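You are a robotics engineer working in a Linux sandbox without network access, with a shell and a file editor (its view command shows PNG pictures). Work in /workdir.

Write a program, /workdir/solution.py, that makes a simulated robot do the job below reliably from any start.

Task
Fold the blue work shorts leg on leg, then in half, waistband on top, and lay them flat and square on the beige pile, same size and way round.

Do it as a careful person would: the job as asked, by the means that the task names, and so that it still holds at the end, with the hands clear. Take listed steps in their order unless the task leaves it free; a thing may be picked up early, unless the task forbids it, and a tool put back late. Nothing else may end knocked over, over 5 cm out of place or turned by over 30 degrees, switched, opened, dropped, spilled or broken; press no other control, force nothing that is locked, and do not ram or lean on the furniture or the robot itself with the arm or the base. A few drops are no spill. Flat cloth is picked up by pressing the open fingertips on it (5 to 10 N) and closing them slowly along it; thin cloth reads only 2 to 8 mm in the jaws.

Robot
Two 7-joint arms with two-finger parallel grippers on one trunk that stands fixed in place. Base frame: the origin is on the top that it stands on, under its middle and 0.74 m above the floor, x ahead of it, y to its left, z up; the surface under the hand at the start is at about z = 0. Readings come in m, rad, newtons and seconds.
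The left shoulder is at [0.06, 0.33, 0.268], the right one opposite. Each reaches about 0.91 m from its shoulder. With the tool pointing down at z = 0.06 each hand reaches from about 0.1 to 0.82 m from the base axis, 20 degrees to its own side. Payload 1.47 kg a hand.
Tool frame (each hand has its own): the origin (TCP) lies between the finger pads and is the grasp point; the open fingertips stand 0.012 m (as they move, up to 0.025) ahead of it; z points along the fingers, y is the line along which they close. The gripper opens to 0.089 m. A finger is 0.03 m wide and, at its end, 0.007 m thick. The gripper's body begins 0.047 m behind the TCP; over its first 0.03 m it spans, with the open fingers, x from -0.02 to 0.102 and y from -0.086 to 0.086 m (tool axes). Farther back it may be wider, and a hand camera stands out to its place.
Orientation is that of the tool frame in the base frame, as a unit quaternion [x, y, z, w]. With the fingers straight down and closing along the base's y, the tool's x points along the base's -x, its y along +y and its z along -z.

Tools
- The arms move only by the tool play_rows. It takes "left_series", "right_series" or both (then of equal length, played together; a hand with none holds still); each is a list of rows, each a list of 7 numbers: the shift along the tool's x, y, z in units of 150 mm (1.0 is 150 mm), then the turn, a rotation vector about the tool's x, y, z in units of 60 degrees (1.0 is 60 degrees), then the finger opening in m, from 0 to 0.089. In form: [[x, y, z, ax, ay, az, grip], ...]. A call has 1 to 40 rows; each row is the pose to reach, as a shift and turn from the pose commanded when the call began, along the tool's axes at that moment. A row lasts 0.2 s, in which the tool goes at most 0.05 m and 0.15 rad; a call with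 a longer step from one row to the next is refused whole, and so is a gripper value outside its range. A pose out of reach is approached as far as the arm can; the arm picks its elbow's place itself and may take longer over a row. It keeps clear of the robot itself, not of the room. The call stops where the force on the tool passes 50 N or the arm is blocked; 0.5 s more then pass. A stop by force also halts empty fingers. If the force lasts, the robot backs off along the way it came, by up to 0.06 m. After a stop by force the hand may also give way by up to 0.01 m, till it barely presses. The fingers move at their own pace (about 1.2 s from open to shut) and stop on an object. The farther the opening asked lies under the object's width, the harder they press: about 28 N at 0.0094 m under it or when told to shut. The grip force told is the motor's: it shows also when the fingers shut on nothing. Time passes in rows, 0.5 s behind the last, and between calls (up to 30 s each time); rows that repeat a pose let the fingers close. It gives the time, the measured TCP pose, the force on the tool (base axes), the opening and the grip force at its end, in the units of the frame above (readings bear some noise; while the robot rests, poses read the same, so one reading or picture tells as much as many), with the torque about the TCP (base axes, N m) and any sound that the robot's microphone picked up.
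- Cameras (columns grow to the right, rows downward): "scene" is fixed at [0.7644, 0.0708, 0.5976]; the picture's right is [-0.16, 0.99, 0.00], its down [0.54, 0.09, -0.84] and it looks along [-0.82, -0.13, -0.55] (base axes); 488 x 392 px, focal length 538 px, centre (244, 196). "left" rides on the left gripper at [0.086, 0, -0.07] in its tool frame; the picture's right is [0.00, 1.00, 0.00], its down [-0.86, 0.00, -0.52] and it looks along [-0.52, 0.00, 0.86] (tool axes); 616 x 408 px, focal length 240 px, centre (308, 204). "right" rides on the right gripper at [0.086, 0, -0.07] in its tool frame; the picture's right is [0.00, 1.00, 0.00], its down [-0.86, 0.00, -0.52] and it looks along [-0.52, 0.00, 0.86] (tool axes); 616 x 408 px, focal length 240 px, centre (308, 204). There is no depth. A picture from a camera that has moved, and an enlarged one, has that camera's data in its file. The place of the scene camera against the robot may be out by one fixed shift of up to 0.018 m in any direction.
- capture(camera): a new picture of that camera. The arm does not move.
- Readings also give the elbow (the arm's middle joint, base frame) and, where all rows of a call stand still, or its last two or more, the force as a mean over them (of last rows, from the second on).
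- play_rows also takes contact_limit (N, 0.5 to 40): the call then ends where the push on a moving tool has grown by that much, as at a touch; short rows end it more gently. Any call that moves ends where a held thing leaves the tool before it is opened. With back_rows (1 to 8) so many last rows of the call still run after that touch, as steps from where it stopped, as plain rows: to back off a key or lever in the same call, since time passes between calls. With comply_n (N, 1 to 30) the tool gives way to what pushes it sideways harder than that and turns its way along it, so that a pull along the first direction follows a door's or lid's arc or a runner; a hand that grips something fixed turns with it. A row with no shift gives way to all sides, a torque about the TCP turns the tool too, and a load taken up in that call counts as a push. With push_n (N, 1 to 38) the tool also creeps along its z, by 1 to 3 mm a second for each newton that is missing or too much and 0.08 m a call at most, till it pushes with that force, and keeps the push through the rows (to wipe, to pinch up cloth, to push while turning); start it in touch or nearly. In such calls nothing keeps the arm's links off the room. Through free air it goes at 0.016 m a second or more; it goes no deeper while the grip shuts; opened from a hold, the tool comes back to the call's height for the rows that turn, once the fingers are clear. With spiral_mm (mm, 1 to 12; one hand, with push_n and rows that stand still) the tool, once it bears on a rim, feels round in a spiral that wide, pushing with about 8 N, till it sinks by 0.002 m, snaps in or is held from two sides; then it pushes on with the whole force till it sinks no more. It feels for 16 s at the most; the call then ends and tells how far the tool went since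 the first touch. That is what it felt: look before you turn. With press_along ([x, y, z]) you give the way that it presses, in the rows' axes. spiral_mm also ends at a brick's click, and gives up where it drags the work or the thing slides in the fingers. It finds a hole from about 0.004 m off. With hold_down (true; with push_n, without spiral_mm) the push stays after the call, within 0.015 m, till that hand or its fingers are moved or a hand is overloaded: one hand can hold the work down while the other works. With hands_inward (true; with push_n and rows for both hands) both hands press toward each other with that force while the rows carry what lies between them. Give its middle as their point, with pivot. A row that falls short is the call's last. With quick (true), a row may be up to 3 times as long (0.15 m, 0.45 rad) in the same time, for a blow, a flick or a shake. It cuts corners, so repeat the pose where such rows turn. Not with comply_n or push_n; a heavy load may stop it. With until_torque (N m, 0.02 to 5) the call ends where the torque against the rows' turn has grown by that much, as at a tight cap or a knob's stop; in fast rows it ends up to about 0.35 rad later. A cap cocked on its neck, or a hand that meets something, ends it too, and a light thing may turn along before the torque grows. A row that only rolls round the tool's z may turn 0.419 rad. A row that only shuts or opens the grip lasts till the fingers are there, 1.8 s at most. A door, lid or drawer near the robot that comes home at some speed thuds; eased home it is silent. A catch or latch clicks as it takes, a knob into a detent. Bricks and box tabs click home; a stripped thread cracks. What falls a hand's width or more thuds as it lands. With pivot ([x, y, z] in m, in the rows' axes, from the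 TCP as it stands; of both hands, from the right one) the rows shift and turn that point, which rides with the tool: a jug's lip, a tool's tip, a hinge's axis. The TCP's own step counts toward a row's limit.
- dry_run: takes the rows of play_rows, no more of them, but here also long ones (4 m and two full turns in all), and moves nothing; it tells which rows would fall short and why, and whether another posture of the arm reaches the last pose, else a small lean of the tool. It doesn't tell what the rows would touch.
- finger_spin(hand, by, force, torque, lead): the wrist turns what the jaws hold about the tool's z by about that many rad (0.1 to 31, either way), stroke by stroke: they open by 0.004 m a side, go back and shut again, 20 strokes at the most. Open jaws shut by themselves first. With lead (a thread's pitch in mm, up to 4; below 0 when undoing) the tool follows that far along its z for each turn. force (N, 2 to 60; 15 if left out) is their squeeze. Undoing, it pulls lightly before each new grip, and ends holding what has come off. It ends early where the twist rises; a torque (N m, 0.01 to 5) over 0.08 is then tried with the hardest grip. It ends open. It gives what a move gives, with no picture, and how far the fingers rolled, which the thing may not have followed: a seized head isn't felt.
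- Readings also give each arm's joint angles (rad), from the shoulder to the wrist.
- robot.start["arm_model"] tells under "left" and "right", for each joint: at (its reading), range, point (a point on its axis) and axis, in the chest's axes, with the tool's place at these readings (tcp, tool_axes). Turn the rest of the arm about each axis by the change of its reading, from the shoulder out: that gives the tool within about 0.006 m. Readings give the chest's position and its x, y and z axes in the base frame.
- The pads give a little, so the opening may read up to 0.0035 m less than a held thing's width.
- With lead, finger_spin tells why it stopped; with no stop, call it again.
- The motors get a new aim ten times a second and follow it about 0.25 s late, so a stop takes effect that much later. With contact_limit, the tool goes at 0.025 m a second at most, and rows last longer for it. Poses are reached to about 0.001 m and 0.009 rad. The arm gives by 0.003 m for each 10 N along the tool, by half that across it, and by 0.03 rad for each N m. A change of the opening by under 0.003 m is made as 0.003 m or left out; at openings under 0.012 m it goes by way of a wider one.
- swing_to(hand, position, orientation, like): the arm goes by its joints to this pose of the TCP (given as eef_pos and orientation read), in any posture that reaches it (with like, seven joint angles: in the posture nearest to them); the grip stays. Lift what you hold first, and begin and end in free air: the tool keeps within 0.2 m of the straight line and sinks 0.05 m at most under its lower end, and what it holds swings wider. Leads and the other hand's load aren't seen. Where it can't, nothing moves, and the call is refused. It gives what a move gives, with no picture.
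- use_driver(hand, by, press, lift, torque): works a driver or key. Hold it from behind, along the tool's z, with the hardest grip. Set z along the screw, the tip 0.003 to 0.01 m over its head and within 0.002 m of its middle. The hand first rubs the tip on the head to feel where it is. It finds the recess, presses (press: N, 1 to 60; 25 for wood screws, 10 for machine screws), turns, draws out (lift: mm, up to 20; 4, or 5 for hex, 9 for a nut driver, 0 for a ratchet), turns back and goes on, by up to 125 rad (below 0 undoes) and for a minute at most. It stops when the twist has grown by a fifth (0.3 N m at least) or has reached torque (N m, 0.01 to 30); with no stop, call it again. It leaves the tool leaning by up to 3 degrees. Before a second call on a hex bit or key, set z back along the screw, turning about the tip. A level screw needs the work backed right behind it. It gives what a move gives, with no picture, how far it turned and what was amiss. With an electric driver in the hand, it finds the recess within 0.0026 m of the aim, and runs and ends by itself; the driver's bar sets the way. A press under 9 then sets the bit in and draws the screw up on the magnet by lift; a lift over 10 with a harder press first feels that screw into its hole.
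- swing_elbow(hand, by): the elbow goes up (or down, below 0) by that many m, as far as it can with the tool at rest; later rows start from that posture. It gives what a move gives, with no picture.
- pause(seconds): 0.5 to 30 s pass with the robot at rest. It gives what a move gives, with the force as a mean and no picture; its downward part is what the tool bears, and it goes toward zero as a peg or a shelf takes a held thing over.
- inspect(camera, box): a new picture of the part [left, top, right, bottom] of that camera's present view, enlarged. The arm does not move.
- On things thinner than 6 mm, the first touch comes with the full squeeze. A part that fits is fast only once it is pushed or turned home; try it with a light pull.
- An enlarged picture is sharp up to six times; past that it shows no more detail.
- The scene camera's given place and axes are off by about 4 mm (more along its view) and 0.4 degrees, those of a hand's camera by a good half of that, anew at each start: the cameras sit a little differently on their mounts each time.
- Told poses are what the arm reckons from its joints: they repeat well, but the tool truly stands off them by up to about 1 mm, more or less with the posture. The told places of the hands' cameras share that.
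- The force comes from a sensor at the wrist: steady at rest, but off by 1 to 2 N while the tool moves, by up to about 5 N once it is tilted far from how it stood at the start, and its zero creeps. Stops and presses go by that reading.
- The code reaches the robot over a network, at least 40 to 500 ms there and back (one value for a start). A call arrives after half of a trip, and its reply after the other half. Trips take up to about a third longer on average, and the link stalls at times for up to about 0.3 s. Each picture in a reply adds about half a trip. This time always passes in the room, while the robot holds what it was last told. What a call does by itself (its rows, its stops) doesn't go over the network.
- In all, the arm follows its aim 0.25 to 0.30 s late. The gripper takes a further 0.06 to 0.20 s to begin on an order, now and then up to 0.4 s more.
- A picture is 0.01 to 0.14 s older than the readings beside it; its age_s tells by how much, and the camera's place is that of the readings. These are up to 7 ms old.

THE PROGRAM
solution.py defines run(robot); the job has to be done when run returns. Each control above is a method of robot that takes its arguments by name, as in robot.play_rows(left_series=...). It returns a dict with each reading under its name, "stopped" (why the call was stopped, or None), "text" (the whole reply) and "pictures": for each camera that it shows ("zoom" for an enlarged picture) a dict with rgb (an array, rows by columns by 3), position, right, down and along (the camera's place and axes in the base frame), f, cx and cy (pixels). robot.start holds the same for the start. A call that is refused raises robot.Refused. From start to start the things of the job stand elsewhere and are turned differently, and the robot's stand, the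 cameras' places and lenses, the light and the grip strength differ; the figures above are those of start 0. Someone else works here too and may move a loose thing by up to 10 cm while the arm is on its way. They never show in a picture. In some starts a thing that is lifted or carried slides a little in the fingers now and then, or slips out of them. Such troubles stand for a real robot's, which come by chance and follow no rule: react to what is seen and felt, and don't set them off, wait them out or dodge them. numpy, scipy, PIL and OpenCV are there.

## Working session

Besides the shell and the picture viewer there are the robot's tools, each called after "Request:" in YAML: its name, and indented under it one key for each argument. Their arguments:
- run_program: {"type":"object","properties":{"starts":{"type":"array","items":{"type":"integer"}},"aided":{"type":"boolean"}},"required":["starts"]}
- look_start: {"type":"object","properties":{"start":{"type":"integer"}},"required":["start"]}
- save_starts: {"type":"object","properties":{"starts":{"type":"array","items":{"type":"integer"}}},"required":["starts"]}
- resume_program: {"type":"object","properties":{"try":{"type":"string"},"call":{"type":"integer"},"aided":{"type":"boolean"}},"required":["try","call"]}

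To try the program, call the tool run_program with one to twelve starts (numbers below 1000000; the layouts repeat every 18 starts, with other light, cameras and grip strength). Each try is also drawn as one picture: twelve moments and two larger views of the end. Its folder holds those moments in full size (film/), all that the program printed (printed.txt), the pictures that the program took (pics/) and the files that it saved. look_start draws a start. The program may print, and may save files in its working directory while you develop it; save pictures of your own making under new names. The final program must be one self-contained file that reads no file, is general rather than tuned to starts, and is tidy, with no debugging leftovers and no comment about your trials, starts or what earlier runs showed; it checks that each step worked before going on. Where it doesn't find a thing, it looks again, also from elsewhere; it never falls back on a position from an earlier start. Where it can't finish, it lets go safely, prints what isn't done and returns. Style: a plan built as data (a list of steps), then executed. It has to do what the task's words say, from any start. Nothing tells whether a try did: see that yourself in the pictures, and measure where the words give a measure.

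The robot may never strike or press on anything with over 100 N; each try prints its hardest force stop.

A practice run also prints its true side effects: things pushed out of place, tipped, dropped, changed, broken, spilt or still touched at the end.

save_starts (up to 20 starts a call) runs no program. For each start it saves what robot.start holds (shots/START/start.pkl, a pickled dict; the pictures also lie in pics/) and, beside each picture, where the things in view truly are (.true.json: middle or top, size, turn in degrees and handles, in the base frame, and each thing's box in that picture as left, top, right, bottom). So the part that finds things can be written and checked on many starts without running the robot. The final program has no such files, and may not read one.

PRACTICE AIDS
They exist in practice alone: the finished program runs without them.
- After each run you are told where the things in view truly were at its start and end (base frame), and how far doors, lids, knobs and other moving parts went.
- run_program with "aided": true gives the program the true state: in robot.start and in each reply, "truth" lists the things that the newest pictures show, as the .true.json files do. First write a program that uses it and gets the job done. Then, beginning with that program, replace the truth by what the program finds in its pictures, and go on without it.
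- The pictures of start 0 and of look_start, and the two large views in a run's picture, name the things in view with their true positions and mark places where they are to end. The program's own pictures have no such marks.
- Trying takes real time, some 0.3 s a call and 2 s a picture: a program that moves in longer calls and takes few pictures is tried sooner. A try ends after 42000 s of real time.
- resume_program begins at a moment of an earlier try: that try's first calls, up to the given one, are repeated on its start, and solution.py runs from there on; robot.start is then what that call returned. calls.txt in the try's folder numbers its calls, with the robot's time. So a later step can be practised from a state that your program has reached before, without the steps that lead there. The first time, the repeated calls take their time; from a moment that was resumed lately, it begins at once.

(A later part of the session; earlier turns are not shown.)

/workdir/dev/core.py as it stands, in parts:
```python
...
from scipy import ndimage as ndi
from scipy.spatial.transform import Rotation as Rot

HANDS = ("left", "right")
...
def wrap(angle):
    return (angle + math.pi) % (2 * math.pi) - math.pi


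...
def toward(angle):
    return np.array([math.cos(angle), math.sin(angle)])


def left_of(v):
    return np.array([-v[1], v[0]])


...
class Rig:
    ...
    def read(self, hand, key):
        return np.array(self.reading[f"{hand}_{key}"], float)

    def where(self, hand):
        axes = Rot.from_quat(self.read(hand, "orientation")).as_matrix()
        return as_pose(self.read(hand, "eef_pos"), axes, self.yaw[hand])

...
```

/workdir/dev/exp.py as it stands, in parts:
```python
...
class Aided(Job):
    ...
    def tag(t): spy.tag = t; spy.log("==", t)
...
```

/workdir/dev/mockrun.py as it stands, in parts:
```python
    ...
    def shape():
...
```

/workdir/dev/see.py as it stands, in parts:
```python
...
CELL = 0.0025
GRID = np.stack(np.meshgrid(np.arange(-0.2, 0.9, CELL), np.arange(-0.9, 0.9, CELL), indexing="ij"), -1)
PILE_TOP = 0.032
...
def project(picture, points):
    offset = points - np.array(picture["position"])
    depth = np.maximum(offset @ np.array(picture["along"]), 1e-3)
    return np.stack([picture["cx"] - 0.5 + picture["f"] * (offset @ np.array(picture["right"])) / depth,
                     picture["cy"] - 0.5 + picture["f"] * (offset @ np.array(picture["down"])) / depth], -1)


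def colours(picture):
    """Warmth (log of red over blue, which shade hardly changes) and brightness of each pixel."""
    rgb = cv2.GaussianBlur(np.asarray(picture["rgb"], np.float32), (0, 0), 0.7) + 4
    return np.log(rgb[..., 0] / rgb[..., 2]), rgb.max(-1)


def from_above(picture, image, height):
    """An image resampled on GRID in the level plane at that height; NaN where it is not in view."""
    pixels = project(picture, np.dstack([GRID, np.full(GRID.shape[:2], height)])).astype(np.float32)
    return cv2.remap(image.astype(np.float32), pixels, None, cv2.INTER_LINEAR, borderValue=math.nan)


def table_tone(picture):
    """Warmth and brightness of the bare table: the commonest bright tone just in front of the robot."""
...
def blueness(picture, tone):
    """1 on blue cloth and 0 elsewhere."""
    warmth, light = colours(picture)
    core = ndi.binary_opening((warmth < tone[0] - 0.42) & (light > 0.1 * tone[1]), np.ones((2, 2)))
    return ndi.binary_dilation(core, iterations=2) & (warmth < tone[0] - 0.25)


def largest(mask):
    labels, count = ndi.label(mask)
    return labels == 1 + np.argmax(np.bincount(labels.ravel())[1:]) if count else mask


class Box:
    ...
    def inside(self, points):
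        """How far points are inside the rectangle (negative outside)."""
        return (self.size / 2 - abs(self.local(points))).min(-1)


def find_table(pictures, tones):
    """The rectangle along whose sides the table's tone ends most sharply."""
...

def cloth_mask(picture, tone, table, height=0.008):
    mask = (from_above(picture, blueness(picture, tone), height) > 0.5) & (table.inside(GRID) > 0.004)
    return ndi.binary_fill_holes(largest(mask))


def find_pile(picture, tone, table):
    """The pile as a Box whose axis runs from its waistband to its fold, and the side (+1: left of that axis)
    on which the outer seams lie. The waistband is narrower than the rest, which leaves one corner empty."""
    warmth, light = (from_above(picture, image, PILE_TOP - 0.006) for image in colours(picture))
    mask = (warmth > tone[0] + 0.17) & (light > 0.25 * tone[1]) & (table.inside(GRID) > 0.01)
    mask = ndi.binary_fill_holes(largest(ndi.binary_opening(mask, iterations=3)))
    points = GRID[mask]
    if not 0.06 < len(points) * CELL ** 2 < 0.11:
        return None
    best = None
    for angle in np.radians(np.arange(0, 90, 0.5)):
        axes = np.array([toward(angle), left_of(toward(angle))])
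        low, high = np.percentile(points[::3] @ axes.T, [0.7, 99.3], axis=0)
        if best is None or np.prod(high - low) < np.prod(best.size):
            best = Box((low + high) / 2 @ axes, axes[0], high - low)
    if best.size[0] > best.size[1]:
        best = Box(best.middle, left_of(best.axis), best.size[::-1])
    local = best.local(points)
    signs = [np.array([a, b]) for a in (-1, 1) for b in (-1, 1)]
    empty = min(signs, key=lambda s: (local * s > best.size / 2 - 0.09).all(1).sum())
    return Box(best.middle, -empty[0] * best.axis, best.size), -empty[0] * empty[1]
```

```bash
cd /workdir; cat > /tmp/p1.py <<'E'
import sys,glob,pickle; sys.path.insert(0,'/workdir/dev')
from see import *
ims=[]
for f in ['runs/011_start76/s062_left_waist.pkl','runs/011_start21/s066_left_waist.pkl']+[glob.glob(f'runs/011_start{s}/s003*.pkl')[0] for s in (43,55,110)]+glob.glob('runs/011_start90/s004*.pkl'):
    p=pickle.load(open(f,'rb'))
    P=[t for t in p['truth'] if 'beige' in t['name']]
    t=max(P,key=lambda t:t['centre'][2]); a=math.radians(t['yaw']-90); ax=toward(a)
    r=0.0008; u=np.arange(0.2,-0.2,-r); L=np.stack(np.meshgrid(u,u,indexing='ij'),-1)
    W=np.array(t['centre'][:2])+L@np.array([ax,left_of(ax)])
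    px=project(p,np.dstack([W,np.full(W.shape[:2],0.028)])).astype(np.float32)
    im=cv2.remap(np.asarray(p['rgb']),px,None,cv2.INTER_CUBIC); im=np.clip(im*1.4,0,255).astype(np.uint8)
    for q,c in zip(sorted(P,key=lambda t:-t['centre'][2]),((255,0,0),(0,0,255))):
        b=toward(math.radians(q['yaw']-90)); C=np.array(q['centre'][:2])+np.array([[1,1],[1,-1],[-1,-1],[-1,1]])*[q['size'][1]/2,q['size'][0]/2]@np.array([b,left_of(b)])
        C=(C-t['centre'][:2])@np.array([ax,left_of(ax)]).T
        cv2.polylines(im,[((0.2-C)/r)[:,::-1].astype(np.int32)],True,c,1)
    ims.append(im); print(f,[(q['centre'],q['yaw'],q['size']) for q in P])
cv2.imwrite('/tmp/m.png',np.vstack([np.hstack(ims[:3]),np.hstack(ims[3:])])[...,::-1])
E
python3 /tmp/p1.py
```

```text
runs/011_start76/s062_left_waist.pkl [([0.349, 0.238, 0.024], 78.0, [0.317, 0.278, 0.016]), ([0.351, 0.228, 0.008], 75.0, [0.317, 0.278, 0.016])]
runs/011_start21/s066_left_waist.pkl [([0.342, 0.203, 0.024], 98.0, [0.317, 0.278, 0.016]), ([0.348, 0.2, 0.008], 96.0, [0.317, 0.278, 0.016])]
runs/011_start43/s003_left_round.pkl [([0.32, 0.16, 0.024], 105.0, [0.317, 0.278, 0.016]), ([0.328, 0.153, 0.008], 102.0, [0.317, 0.278, 0.016])]Traceback (most recent call last):
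  File "/tmp/p1.py", line 7, in <module>
    t=max(P,key=lambda t:t['centre'][2]); a=math.radians(t['yaw']-90); ax=toward(a)
ValueError: max() iterable argument is empty
```

View /tmp/m.png

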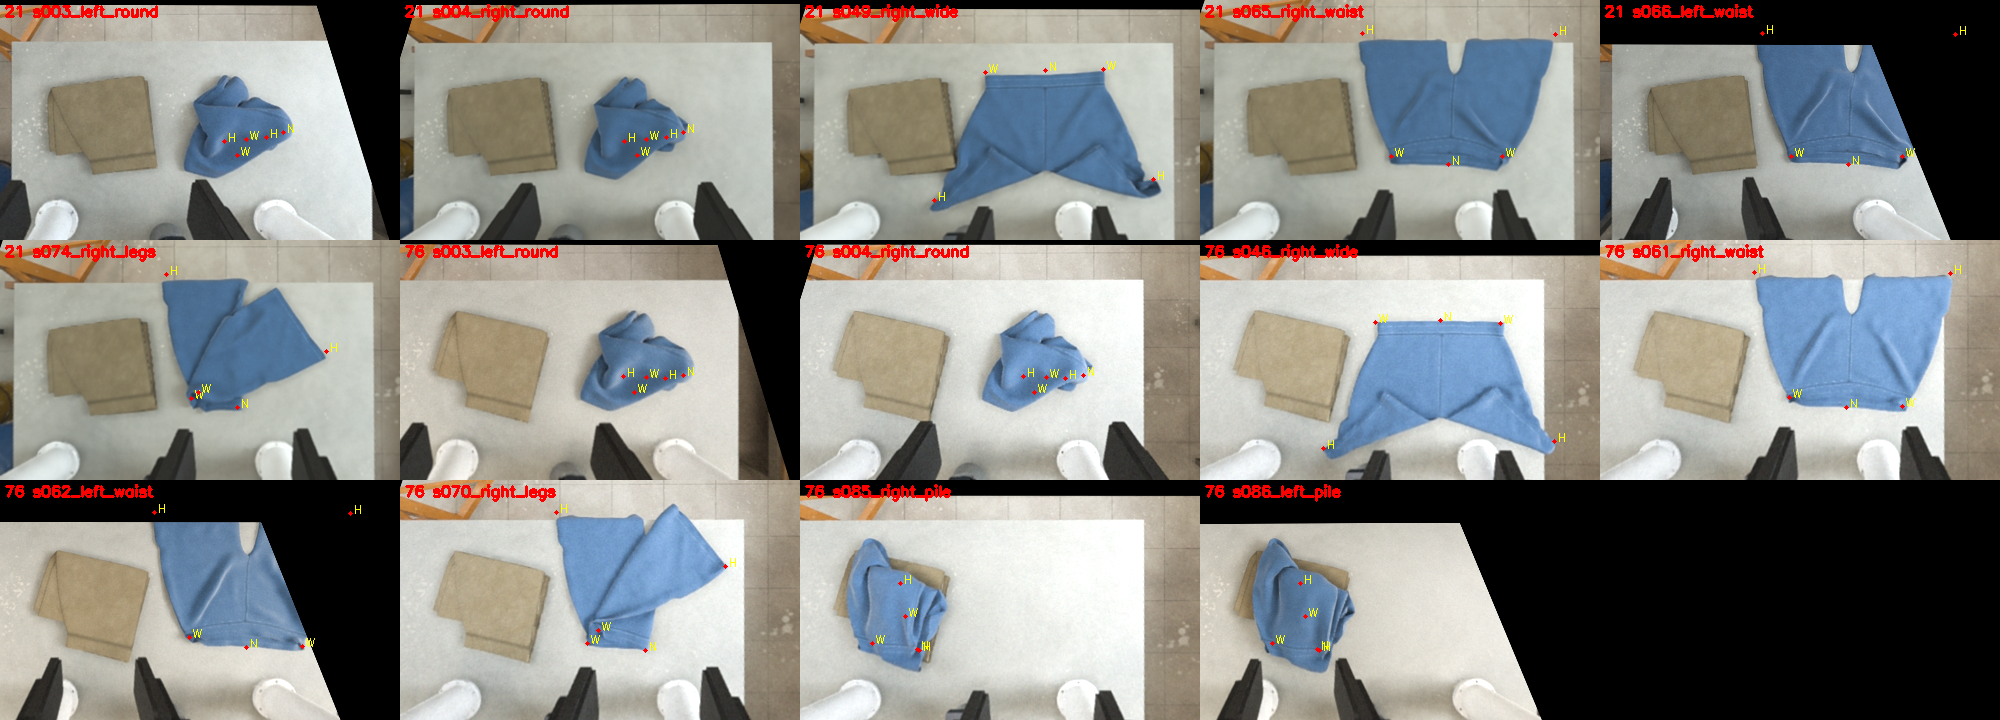

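```bash
cd /workdir; sed -i "s#    P=\[t for t in p\['truth'\] if 'beige' in t\['name'\]\]#    P=[t for g in glob.glob(f.rsplit('/',1)[0]+'/s00[34]*.pkl') for t in pickle.load(open(g,'rb'))['truth'] if 'beige' in t['name']][:2]#" /tmp/p1.py; python3 /tmp/p1.py
```

```text
Traceback (most recent call last):
  File "/tmp/p1.py", line 7, in <module>
    t=max(P,key=lambda t:t['centre'][2]); a=math.radians(t['yaw']-90); ax=toward(a)
ValueError: max() iterable argument is empty
```

View /tmp/m.png

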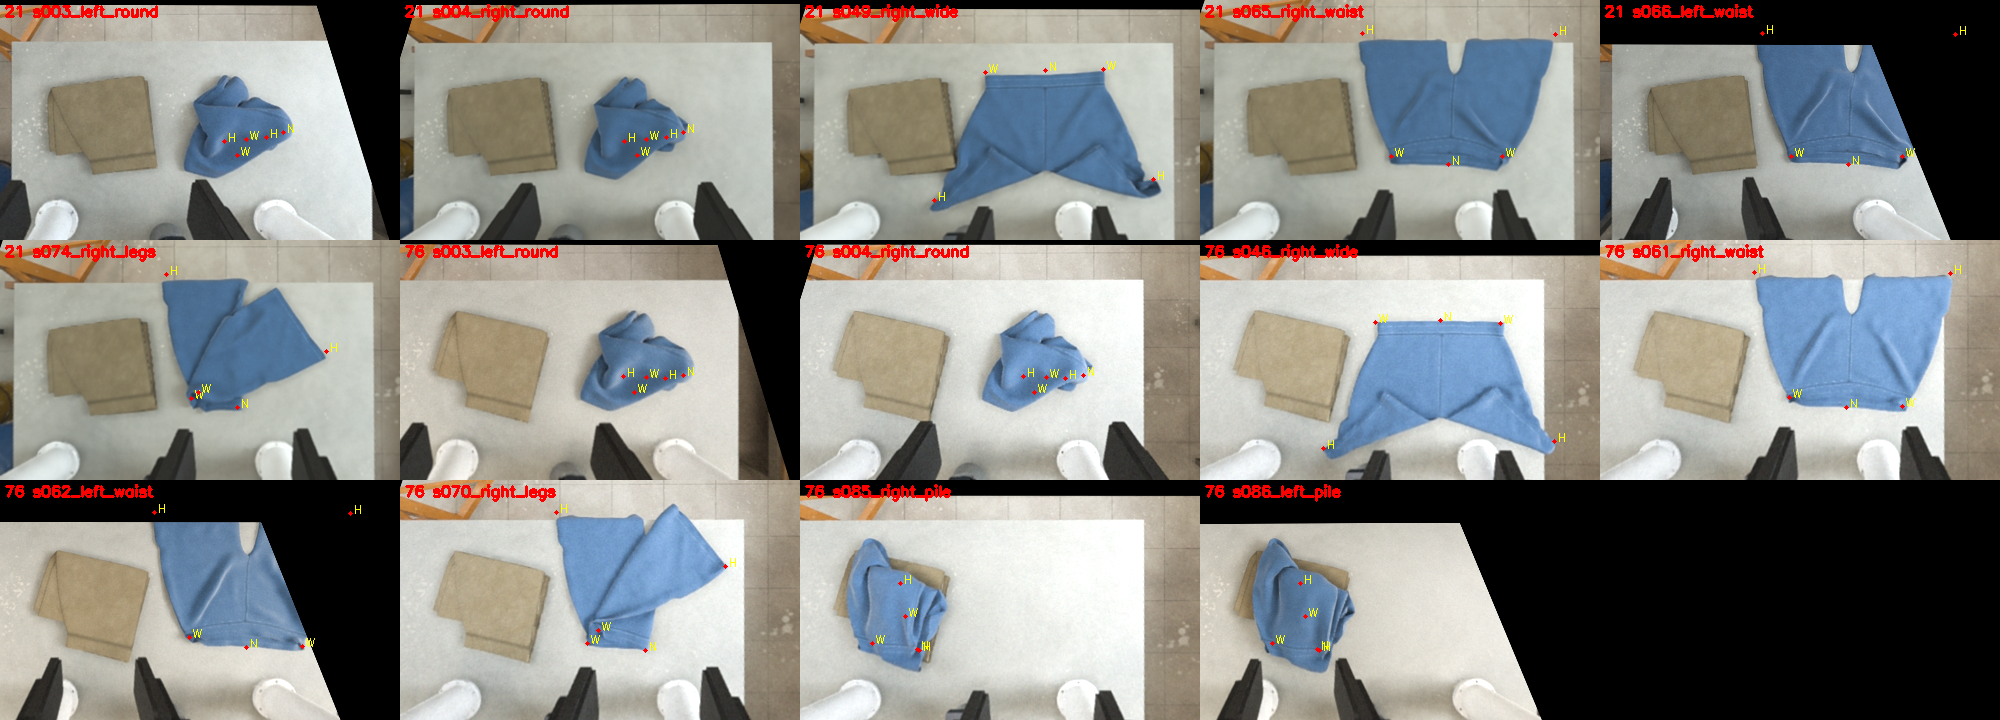

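```bash
cd /workdir; python3 - <<'E'
import re
s=open('/tmp/p1.py').read()
s=re.sub(r"    P=\[.*\n","    lay=int(f.split('start')[1].split('/')[0])%18; P=list({t['centre'][2]:t for g in glob.glob(f'shots/{lay}/pics/*.true.json') for t in json.load(open(g))['things'] if 'beige' in t['name']}.values())\n",s).replace("import sys,","import json,sys,")
open('/tmp/p1.py','w').write(s)
E
rm /tmp/m.png; python3 /tmp/p1.py
```

```text
runs/011_start76/s062_left_waist.pkl [([0.349, 0.238, 0.024], 78.0, [0.317, 0.278, 0.016]), ([0.351, 0.228, 0.008], 75.0, [0.317, 0.278, 0.016])]
runs/011_start21/s066_left_waist.pkl [([0.342, 0.203, 0.024], 98.0, [0.317, 0.278, 0.016]), ([0.349, 0.2, 0.008], 96.0, [0.317, 0.278, 0.016])]
runs/011_start43/s003_left_round.pkl [([0.32, 0.16, 0.024], 105.0, [0.317, 0.278, 0.016]), ([0.328, 0.153, 0.008], 102.0, [0.317, 0.278, 0.016])]
runs/011_start55/s003_left_round.pkl [([0.38, 0.378, 0.024], 85.0, [0.317, 0.278, 0.016]), ([0.388, 0.373, 0.008], 82.0, [0.317, 0.278, 0.016])]
runs/011_start110/s003_left_round.pkl [([0.482, 0.339, 0.024], 63.0, [0.317, 0.278, 0.016]), ([0.484, 0.324, 0.008], 61.0, [0.317, 0.278, 0.016])]
runs/011_start90/s004_right_round.pkl [([0.309, -0.406, 0.024], -91.0, [0.317, 0.278, 0.016]), ([0.301, -0.406, 0.008], -94.0, [0.317, 0.278, 0.016])]
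```

View /tmp/m.png

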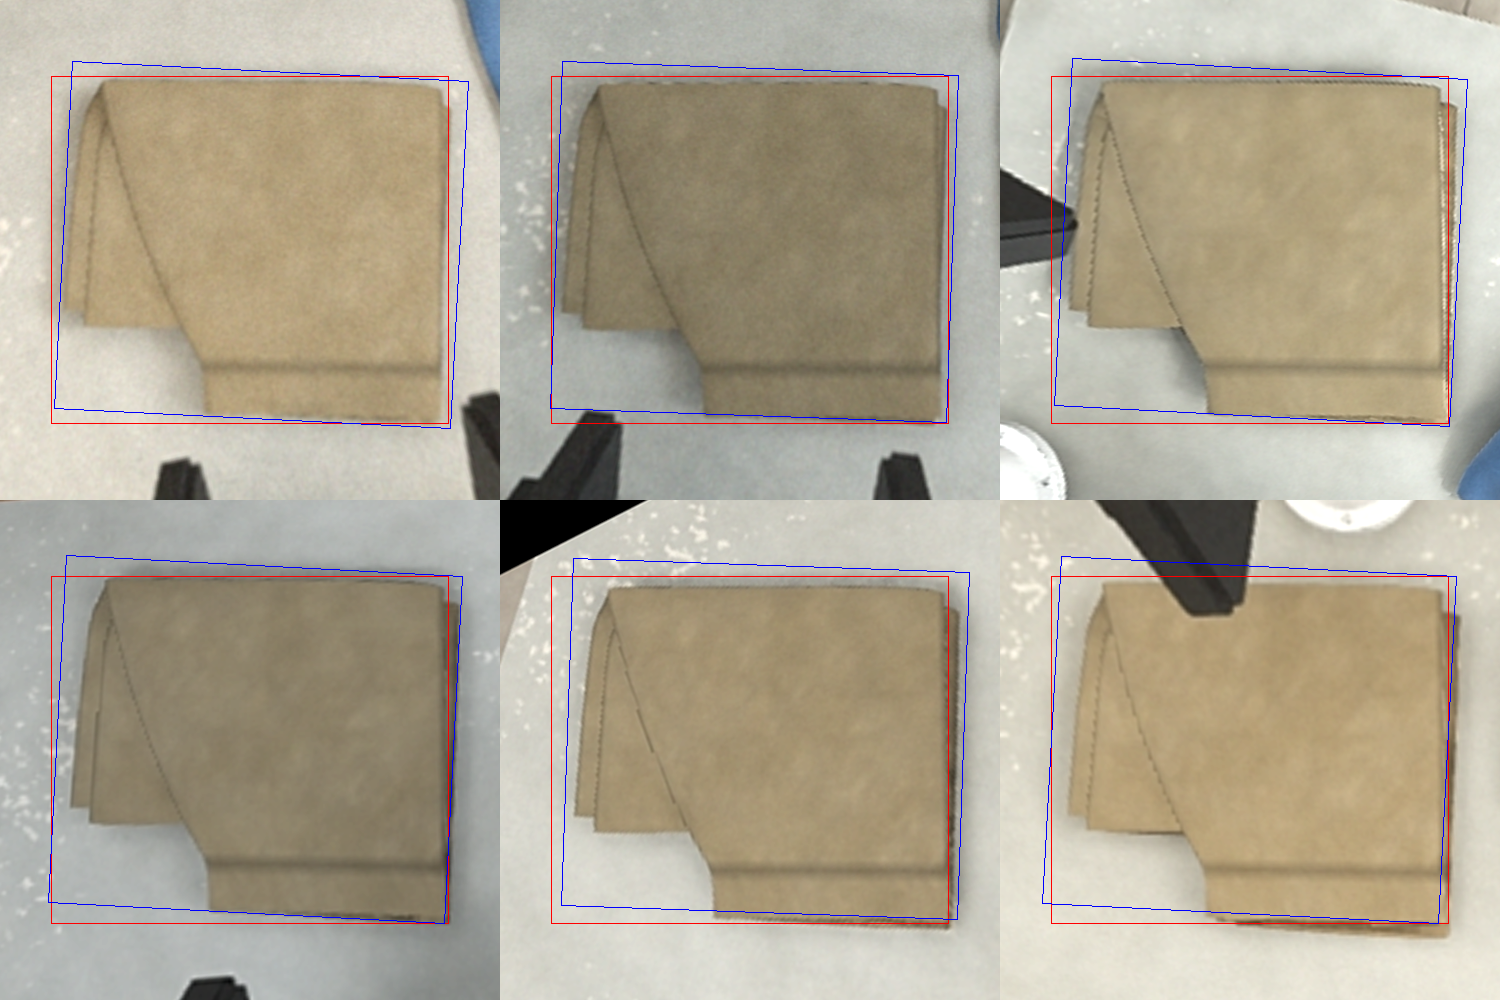

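```bash
cd /workdir; mkdir -p dev/old/v011; cp dev/core.py dev/see.py dev/job.py dev/exp.py dev/mockrun.py dev/old/v011/
python3 - <<'E'
s=open('/workdir/dev/see.py').read()
s=s[:s.index("def cloth_mask")]
s+='''def cloth_mask(picture, tone, table, height=0.008):
    mask = (from_above(picture, blueness(picture, tone), height) > 0.5) & (table.inside(GRID) > 0.004)
    return ndi.binary_fill_holes(largest(mask))


def pile_mask(picture, tone, table):
    warmth, light = (from_above(picture, image, PILE_TOP - 0.006) for image in colours(picture))
    mask = (warmth > tone[0] + 0.17) & (light > 0.25 * tone[1]) & (table.inside(GRID) > 0.01)
    return ndi.binary_fill_holes(largest(ndi.binary_opening(mask, iterations=3)))


def depth_map(mask):
    """How far each cell of GRID is inside a mask (negative outside)."""
    return CELL * np.where(mask, ndi.distance_transform_edt(mask) - 0.5, 0.5 - ndi.distance_transform_edt(~mask))


def lookup(image, points):
    return ndi.map_coordinates(image, np.moveaxis((points - GRID[0, 0]) / CELL, -1, 0), order=1, mode="nearest")


def trace(corners, step=0.015):
    """Evenly spaced points along a polyline."""
    corners = np.asarray(corners, float)
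    marks = np.r_[0, np.cumsum(np.linalg.norm(np.diff(corners, axis=0), axis=1))]
    ticks = np.linspace(0, marks[-1], round(marks[-1] / step) + 1)
    return np.array([np.interp(ticks, marks, column) for column in corners.T]).T


def fill(polygon, step=0.025):
    """Evenly spaced points inside a polygon."""
    low, high = polygon.min(0), polygon.max(0)
    points = np.stack(np.meshgrid(*(np.arange(a + step / 2, b, step) for a, b in zip(low, high))), -1).reshape(-1, 2)
    return points[[cv2.pointPolygonTest(polygon.astype(np.float32), tuple(map(float, p)), False) >= 0 for p in points]]


class Frame:
    """Where a pair of shorts lies: the middle of the waist edge, the way to the hems, and to which side of that
    way (+1: left) the second coordinate counts."""

    def __init__(self, origin, angle, side=1.0):
        self.origin, self.angle, self.side = np.asarray(origin, float), angle, side
        self.axis = toward(angle)
        self.across = side * left_of(self.axis)

    def at(self, local):
        return self.origin + np.asarray(local) @ np.array([self.axis, self.across])

    def local(self, points):
        return (np.asarray(points)[..., :2] - self.origin) @ np.array([self.axis, self.across]).T


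def fit_outline(mask, outline, sides=(1.0,), near=None):
    """The Frame in which an outline best follows the rim of a mask, and the mean distance between the two."""
    if mask.sum() < 100:
        return None, np.inf
    depth, line, body = depth_map(mask), trace(outline), fill(outline, 0.06)

    def misfits(frame):
        return np.r_[lookup(depth, frame.at(line)), np.minimum(lookup(depth, frame.at(body)), 0)]

    origins = GRID[(depth > 0) & (depth < CELL)][::3, None]
    angles = np.radians(np.arange(0, 360, 6))
    if near:
        origins = origins[np.argsort(np.linalg.norm(origins[:, 0] - near.origin, axis=1))[:30]]
        angles = near.angle + np.radians(np.arange(-18, 19, 6))
    guesses = []
    for side in sides:
        for angle in angles:
            turned = Frame(np.zeros(2), angle, side)
            costs = (np.minimum(abs(lookup(depth, origins + turned.at(line[::2]))), 0.03).mean(1)
                     + np.clip(-lookup(depth, origins + turned.at(body)), 0, 0.03).mean(1))
            guesses.append((costs.min(), np.r_[origins[costs.argmin(), 0], angle], side))
    _, guess, side = min(guesses, key=lambda g: g[0])
    x = least_squares(lambda x: misfits(Frame(x[:2], x[2], side)), guess, loss="soft_l1", f_scale=0.004, x_scale=[1, 1, 5]).x
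    frame = Frame(x[:2], wrap(x[2]), side)
    return frame, abs(misfits(frame)).sum() / len(line)
'''
s=s.replace('''POSTS =''','''SEAM = np.array([(0, 0.187), (0.04, 0.187), (0.10, 0.217), (0.16, 0.244), (0.22, 0.263), (0.28, 0.275), (0.465, 0.295)])
LENGTH, CROTCH, FOLD = 0.47, 0.29, 0.267
HIPS = np.r_[SEAM[4::-1], SEAM[:5] * [1, -1]]
STRIP = np.r_[SEAM[5::-1], [(0, 0), (CROTCH - 0.03, 0)]]
FOLDED = np.array([(0, 0), (FOLD, 0), (FOLD, 0.275), (0.075, 0.29), (0.075, 0.205), (0.04, 0.187), (0, 0.187), (0, 0)])
POSTS =''')
open('/workdir/dev/see.py','w').write(s)
s=open('/workdir/dev/core.py').read()
s=s.replace("from scipy.spatial.transform","from scipy.optimize import least_squares\nfrom scipy.spatial.transform")
open('/workdir/dev/core.py','w').write(s)
E
cat > /tmp/p2.py <<'E'
import sys,glob,pickle,json,time; sys.path.insert(0,'/workdir/dev')
from see import *
np.set_printoptions(precision=3,suppress=True)
for d in sorted(glob.glob('/workdir/runs/011_*')):
    st=int(d.split('start')[1]); lay=st%18
    pics={h:pickle.load(open(glob.glob(f'{d}/s00[34]_{h}_round.pkl')[0],'rb')) for h in HANDS}
    tone={h:table_tone(p) for h,p in pics.items()}; table=find_table(pics,tone)
    t=[t for g in glob.glob(f'/workdir/shots/{lay}/pics/*.true.json') for t in json.load(open(g))['things'] if 'beige' in t['name'] and t['centre'][2]>0.02][0]
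    for f in sorted(glob.glob(d+'/s*.pkl')):
        n=f.split('/')[-1]; _,cam,tag=n[:-4].split('_'); 
        if cam=='scene' or tag.startswith('tip'): continue
        p=pickle.load(open(f,'rb')); t0=time.time()
        F,m=fit_outline(pile_mask(p,tone[cam],table),FOLDED,(1,-1)); 
        out=f"{st} {n:24s} pile m{m:.4f}"+(f" side{F.side} c{F.local(t['centre'])} dyaw{math.degrees(wrap(math.radians(t['yaw']-90)-F.angle)):5.1f}" if F else "")+f" {time.time()-t0:.2f}s"
        mask=cloth_mask(p,tone[cam],table); F,m=fit_outline(mask,HIPS)
        b=[x for x in p['truth'] or [] if 'blue' in x['name']]
        if F and b: out+=f" | hips m{m:.4f} area{mask.sum()*CELL**2:.3f} N{F.local(b[0]['neck'])} W{F.local(b[0]['own_corners'][2])}{F.local(b[0]['own_corners'][3])}"
        print(out)
E
python3 /tmp/p2.py
```

```text
110 s003_left_round.pkl      pile m0.0033 side1 c[0.138 0.159] dyaw  0.6 0.19s | hips m0.0634 area0.051 N[0.241 0.088] W[0.158 0.013][ 0.16  -0.044]
110 s004_right_round.pkl     pile m0.0049 side1 c[0.132 0.161] dyaw -0.1 0.16s | hips m0.0630 area0.059 N[ 0.017 -0.135] W[ 0.06  -0.031][0.034 0.02 ]
21 s003_left_round.pkl      pile m0.0037 side1 c[0.135 0.149] dyaw -0.0 0.14s | hips m0.0572 area0.062 N[ 0.025 -0.136] W[ 0.061 -0.029][0.032 0.018]
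21 s004_right_round.pkl     pile m0.0045 side1 c[0.14  0.157] dyaw  0.3 0.14s | hips m0.0640 area0.057 N[-0.005 -0.132] W[ 0.049 -0.033][0.027 0.019]
21 s049_right_wide.pkl      pile m0.0049 side1 c[0.142 0.155] dyaw  0.4 0.14s | hips m0.0029 area0.169 N[-0.009  0.004] W[-0.006 -0.177][-0.009  0.179]
21 s065_right_waist.pkl     pile m0.0048 side1 c[0.141 0.157] dyaw  0.8 0.14s | hips m0.0029 area0.177 N[0.004 0.004] W[0.02  0.175][ 0.035 -0.157]
21 s066_left_waist.pkl      pile m0.0036 side1 c[0.135 0.149] dyaw -0.0 0.15s | hips m0.0192 area0.130 N[0.206 0.135] W[0.351 0.044][0.049 0.181]
21 s074_right_legs.pkl      pile m0.0047 side1 c[0.141 0.157] dyaw  0.7 0.16s | hips m0.0237 area0.127 N[ 0.147 -0.209] W[ 0.018 -0.151][ 0.041 -0.138]
43 s003_left_round.pkl      pile m0.0041 side1 c[0.133 0.155] dyaw  0.6 0.16s | hips m0.1259 area0.010 N[-0.186 -0.038] W[-0.079 -0.001][-0.059  0.052]
43 s004_right_round.pkl     pile m0.0054 side1 c[0.135 0.162] dyaw  1.1 0.16s | hips m0.0625 area0.058 N[ 0.009 -0.132] W[ 0.055 -0.029][0.03  0.022]
43 s065_right_wide.pkl      pile m0.0064 side1 c[0.137 0.163] dyaw  1.3 0.17s | hips m0.0177 area0.111 N[0.168 0.268] W[0.192 0.098][0.044 0.161]
43 s080_right_wide2.pkl     pile m0.0062 side1 c[0.137 0.162] dyaw  0.9 0.16s | hips m0.0146 area0.141 N[ 0.008 -0.075] W[-0.056 -0.009][ 0.007 -0.201]
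43 s094_right_waist.pkl     pile m0.0063 side1 c[0.137 0.162] dyaw  1.1 0.17s | hips m0.0178 area0.135 N[0.252 0.01 ] W[0.26  0.133][ 0.341 -0.105]
43 s108_right_waist2.pkl    pile m0.0061 side1 c[0.136 0.163] dyaw  1.1 0.17s | hips m0.0345 area0.110 N[0.07 0.16] W[-0.048  0.053][0.157 0.232]
43 s109_left_waist2.pkl     pile m0.0035 side1 c[0.135 0.153] dyaw  0.2 0.16s | hips m0.0279 area0.099 N[0.197 0.118] W[0.046 0.169][0.302 0.077]
43 s117_right_legs.pkl      pile m0.0062 side1 c[0.137 0.162] dyaw  0.8 0.17s | hips m0.0288 area0.090 N[ 0.156 -0.16 ] W[ 0.071 -0.163][ 0.042 -0.169]
43 s127_right_pile.pkl      pile m0.0063 side1 c[0.137 0.163] dyaw  1.3 0.16s | hips m0.0285 area0.090 N[ 0.155 -0.16 ] W[ 0.07  -0.163][ 0.042 -0.169]
55 s003_left_round.pkl      pile m0.0038 side1 c[0.131 0.157] dyaw  0.8 0.16s | hips m0.0600 area0.059 N[-0.    -0.129] W[ 0.047 -0.027][0.024 0.024]
55 s004_right_round.pkl     pile m0.0070 side1 c[0.134 0.155] dyaw  1.1 0.15s | hips m0.0629 area0.058 N[-0.009 -0.133] W[ 0.043 -0.033][0.021 0.019]
55 s062_right_wide.pkl      pile m0.0067 side1 c[0.133 0.152] dyaw  0.5 0.16s | hips m0.0263 area0.109 N[0.062 0.175] W[0.121 0.079][0.048 0.264]
55 s079_right_wide2.pkl     pile m0.0067 side1 c[0.133 0.152] dyaw  1.3 0.15s | hips m0.0037 area0.168 N[0.013 0.01 ] W[0.001 0.177][-0.01  -0.157]
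55 s087_right_waist.pkl     pile m0.0068 side1 c[0.134 0.143] dyaw -0.9 0.15s | hips m0.0040 area0.170 N[0.012 0.005] W[0.012 0.17 ][-0.005 -0.173]
76 s003_left_round.pkl      pile m0.0038 side1 c[0.134 0.15 ] dyaw  0.4 0.14s | hips m0.0588 area0.059 N[ 0.017 -0.134] W[ 0.054 -0.029][0.026 0.021]
76 s004_right_round.pkl     pile m0.0045 side1 c[0.133 0.16 ] dyaw  0.3 0.13s | hips m0.0636 area0.057 N[-0.027 -0.113] W[ 0.039 -0.022][0.026 0.034]
76 s046_right_wide.pkl      pile m0.0046 side1 c[0.133 0.161] dyaw  0.8 0.14s | hips m0.0013 area0.170 N[-0. -0.] W[ 0.005 -0.193][0.005 0.181]
76 s061_right_waist.pkl     pile m0.0044 side1 c[0.133 0.162] dyaw  0.7 0.12s | hips m0.0027 area0.180 N[0. 0.] W[0.021 0.173][ 0.012 -0.165]
76 s062_left_waist.pkl      pile m0.0037 side1 c[0.133 0.15 ] dyaw  0.5 0.14s | hips m0.0224 area0.126 N[ 0.   -0.05] W[-0.007  0.124][ 0.038 -0.211]
76 s070_right_legs.pkl      pile m0.0044 side1 c[0.133 0.162] dyaw  0.7 0.14s | hips m0.0147 area0.132 N[0.39  0.013] W[ 0.363 -0.162][ 0.326 -0.127]
76 s085_right_pile.pkl      pile m0.1027 side1 c[0.035 0.241] dyaw -8.3 0.11s | hips m0.0401 area0.072 N[ 0.172 -0.159] W[ 0.156 -0.054][ 0.045 -0.113]
76 s086_left_pile.pkl       pile m0.0971 side1 c[0.244 0.089] dyaw 82.5 0.14s | hips m0.0363 area0.076 N[ 0.143 -0.149] W[ 0.136 -0.043][ 0.02  -0.092]
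90 s003_left_round.pkl      pile m0.0074 side1 c[0.14  0.164] dyaw  1.3 0.14s | hips m0.0639 area0.054 N[0.253 0.078] W[0.162 0.012][ 0.157 -0.045]
90 s004_right_round.pkl     pile m0.0064 side1 c[0.14  0.157] dyaw  1.3 0.14s | hips m0.0628 area0.056 N[-0.   -0.14] W[ 0.046 -0.037][0.022 0.014]
90 s040_left_wide.pkl       pile m0.0073 side1 c[0.141 0.161] dyaw  1.2 0.13s | hips m0.0181 area0.083 N[0.08 0.07] W[0.162 0.224][0.142 0.236]
90 s054_left_wide2.pkl      pile m0.0074 side1 c[0.141 0.161] dyaw  1.4 0.14s | hips m0.0195 area0.096 N[0.093 0.214] W[-0.057  0.096][0.273 0.206]
90 s067_left_waist.pkl      pile m0.0067 side1 c[0.14 0.16] dyaw  1.6 0.13s | hips m0.0256 area0.102 N[ 0.165 -0.118] W[ 0.    -0.158][ 0.296 -0.204]
90 s080_left_waist2.pkl     pile m0.0067 side1 c[0.14  0.159] dyaw  1.2 0.14s | hips m0.0254 area0.107 N[ 0.143 -0.1  ] W[ 0.014 -0.152][ 0.314 -0.089]
90 s081_right_waist2.pkl    pile m0.0051 side1 c[0.137 0.153] dyaw  1.4 0.13s | hips m0.0345 area0.094 N[ 0.146 -0.074] W[ 0.02  -0.133][ 0.316 -0.054]
90 s089_left_legs.pkl       pile m0.0069 side1 c[0.139 0.16 ] dyaw  1.1 0.14s | hips m0.0318 area0.066 N[ 0.049 -0.07 ] W[ 0.116 -0.153][ 0.135 -0.15 ]
90 s105_left_pile.pkl       pile m0.0466 side-1 c[0.083 0.147] dyaw  6.6 0.13s | hips m0.0399 area0.070 N[ 0.115 -0.026] W[ 0.202 -0.117][ 0.116 -0.126]
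90 s106_right_pile.pkl      pile m0.0413 side-1 c[0.174 0.11 ] dyaw-159.9 0.14s | hips m0.0443 area0.068 N[0.125 0.037] W[0.091 0.158][0.171 0.126]
```

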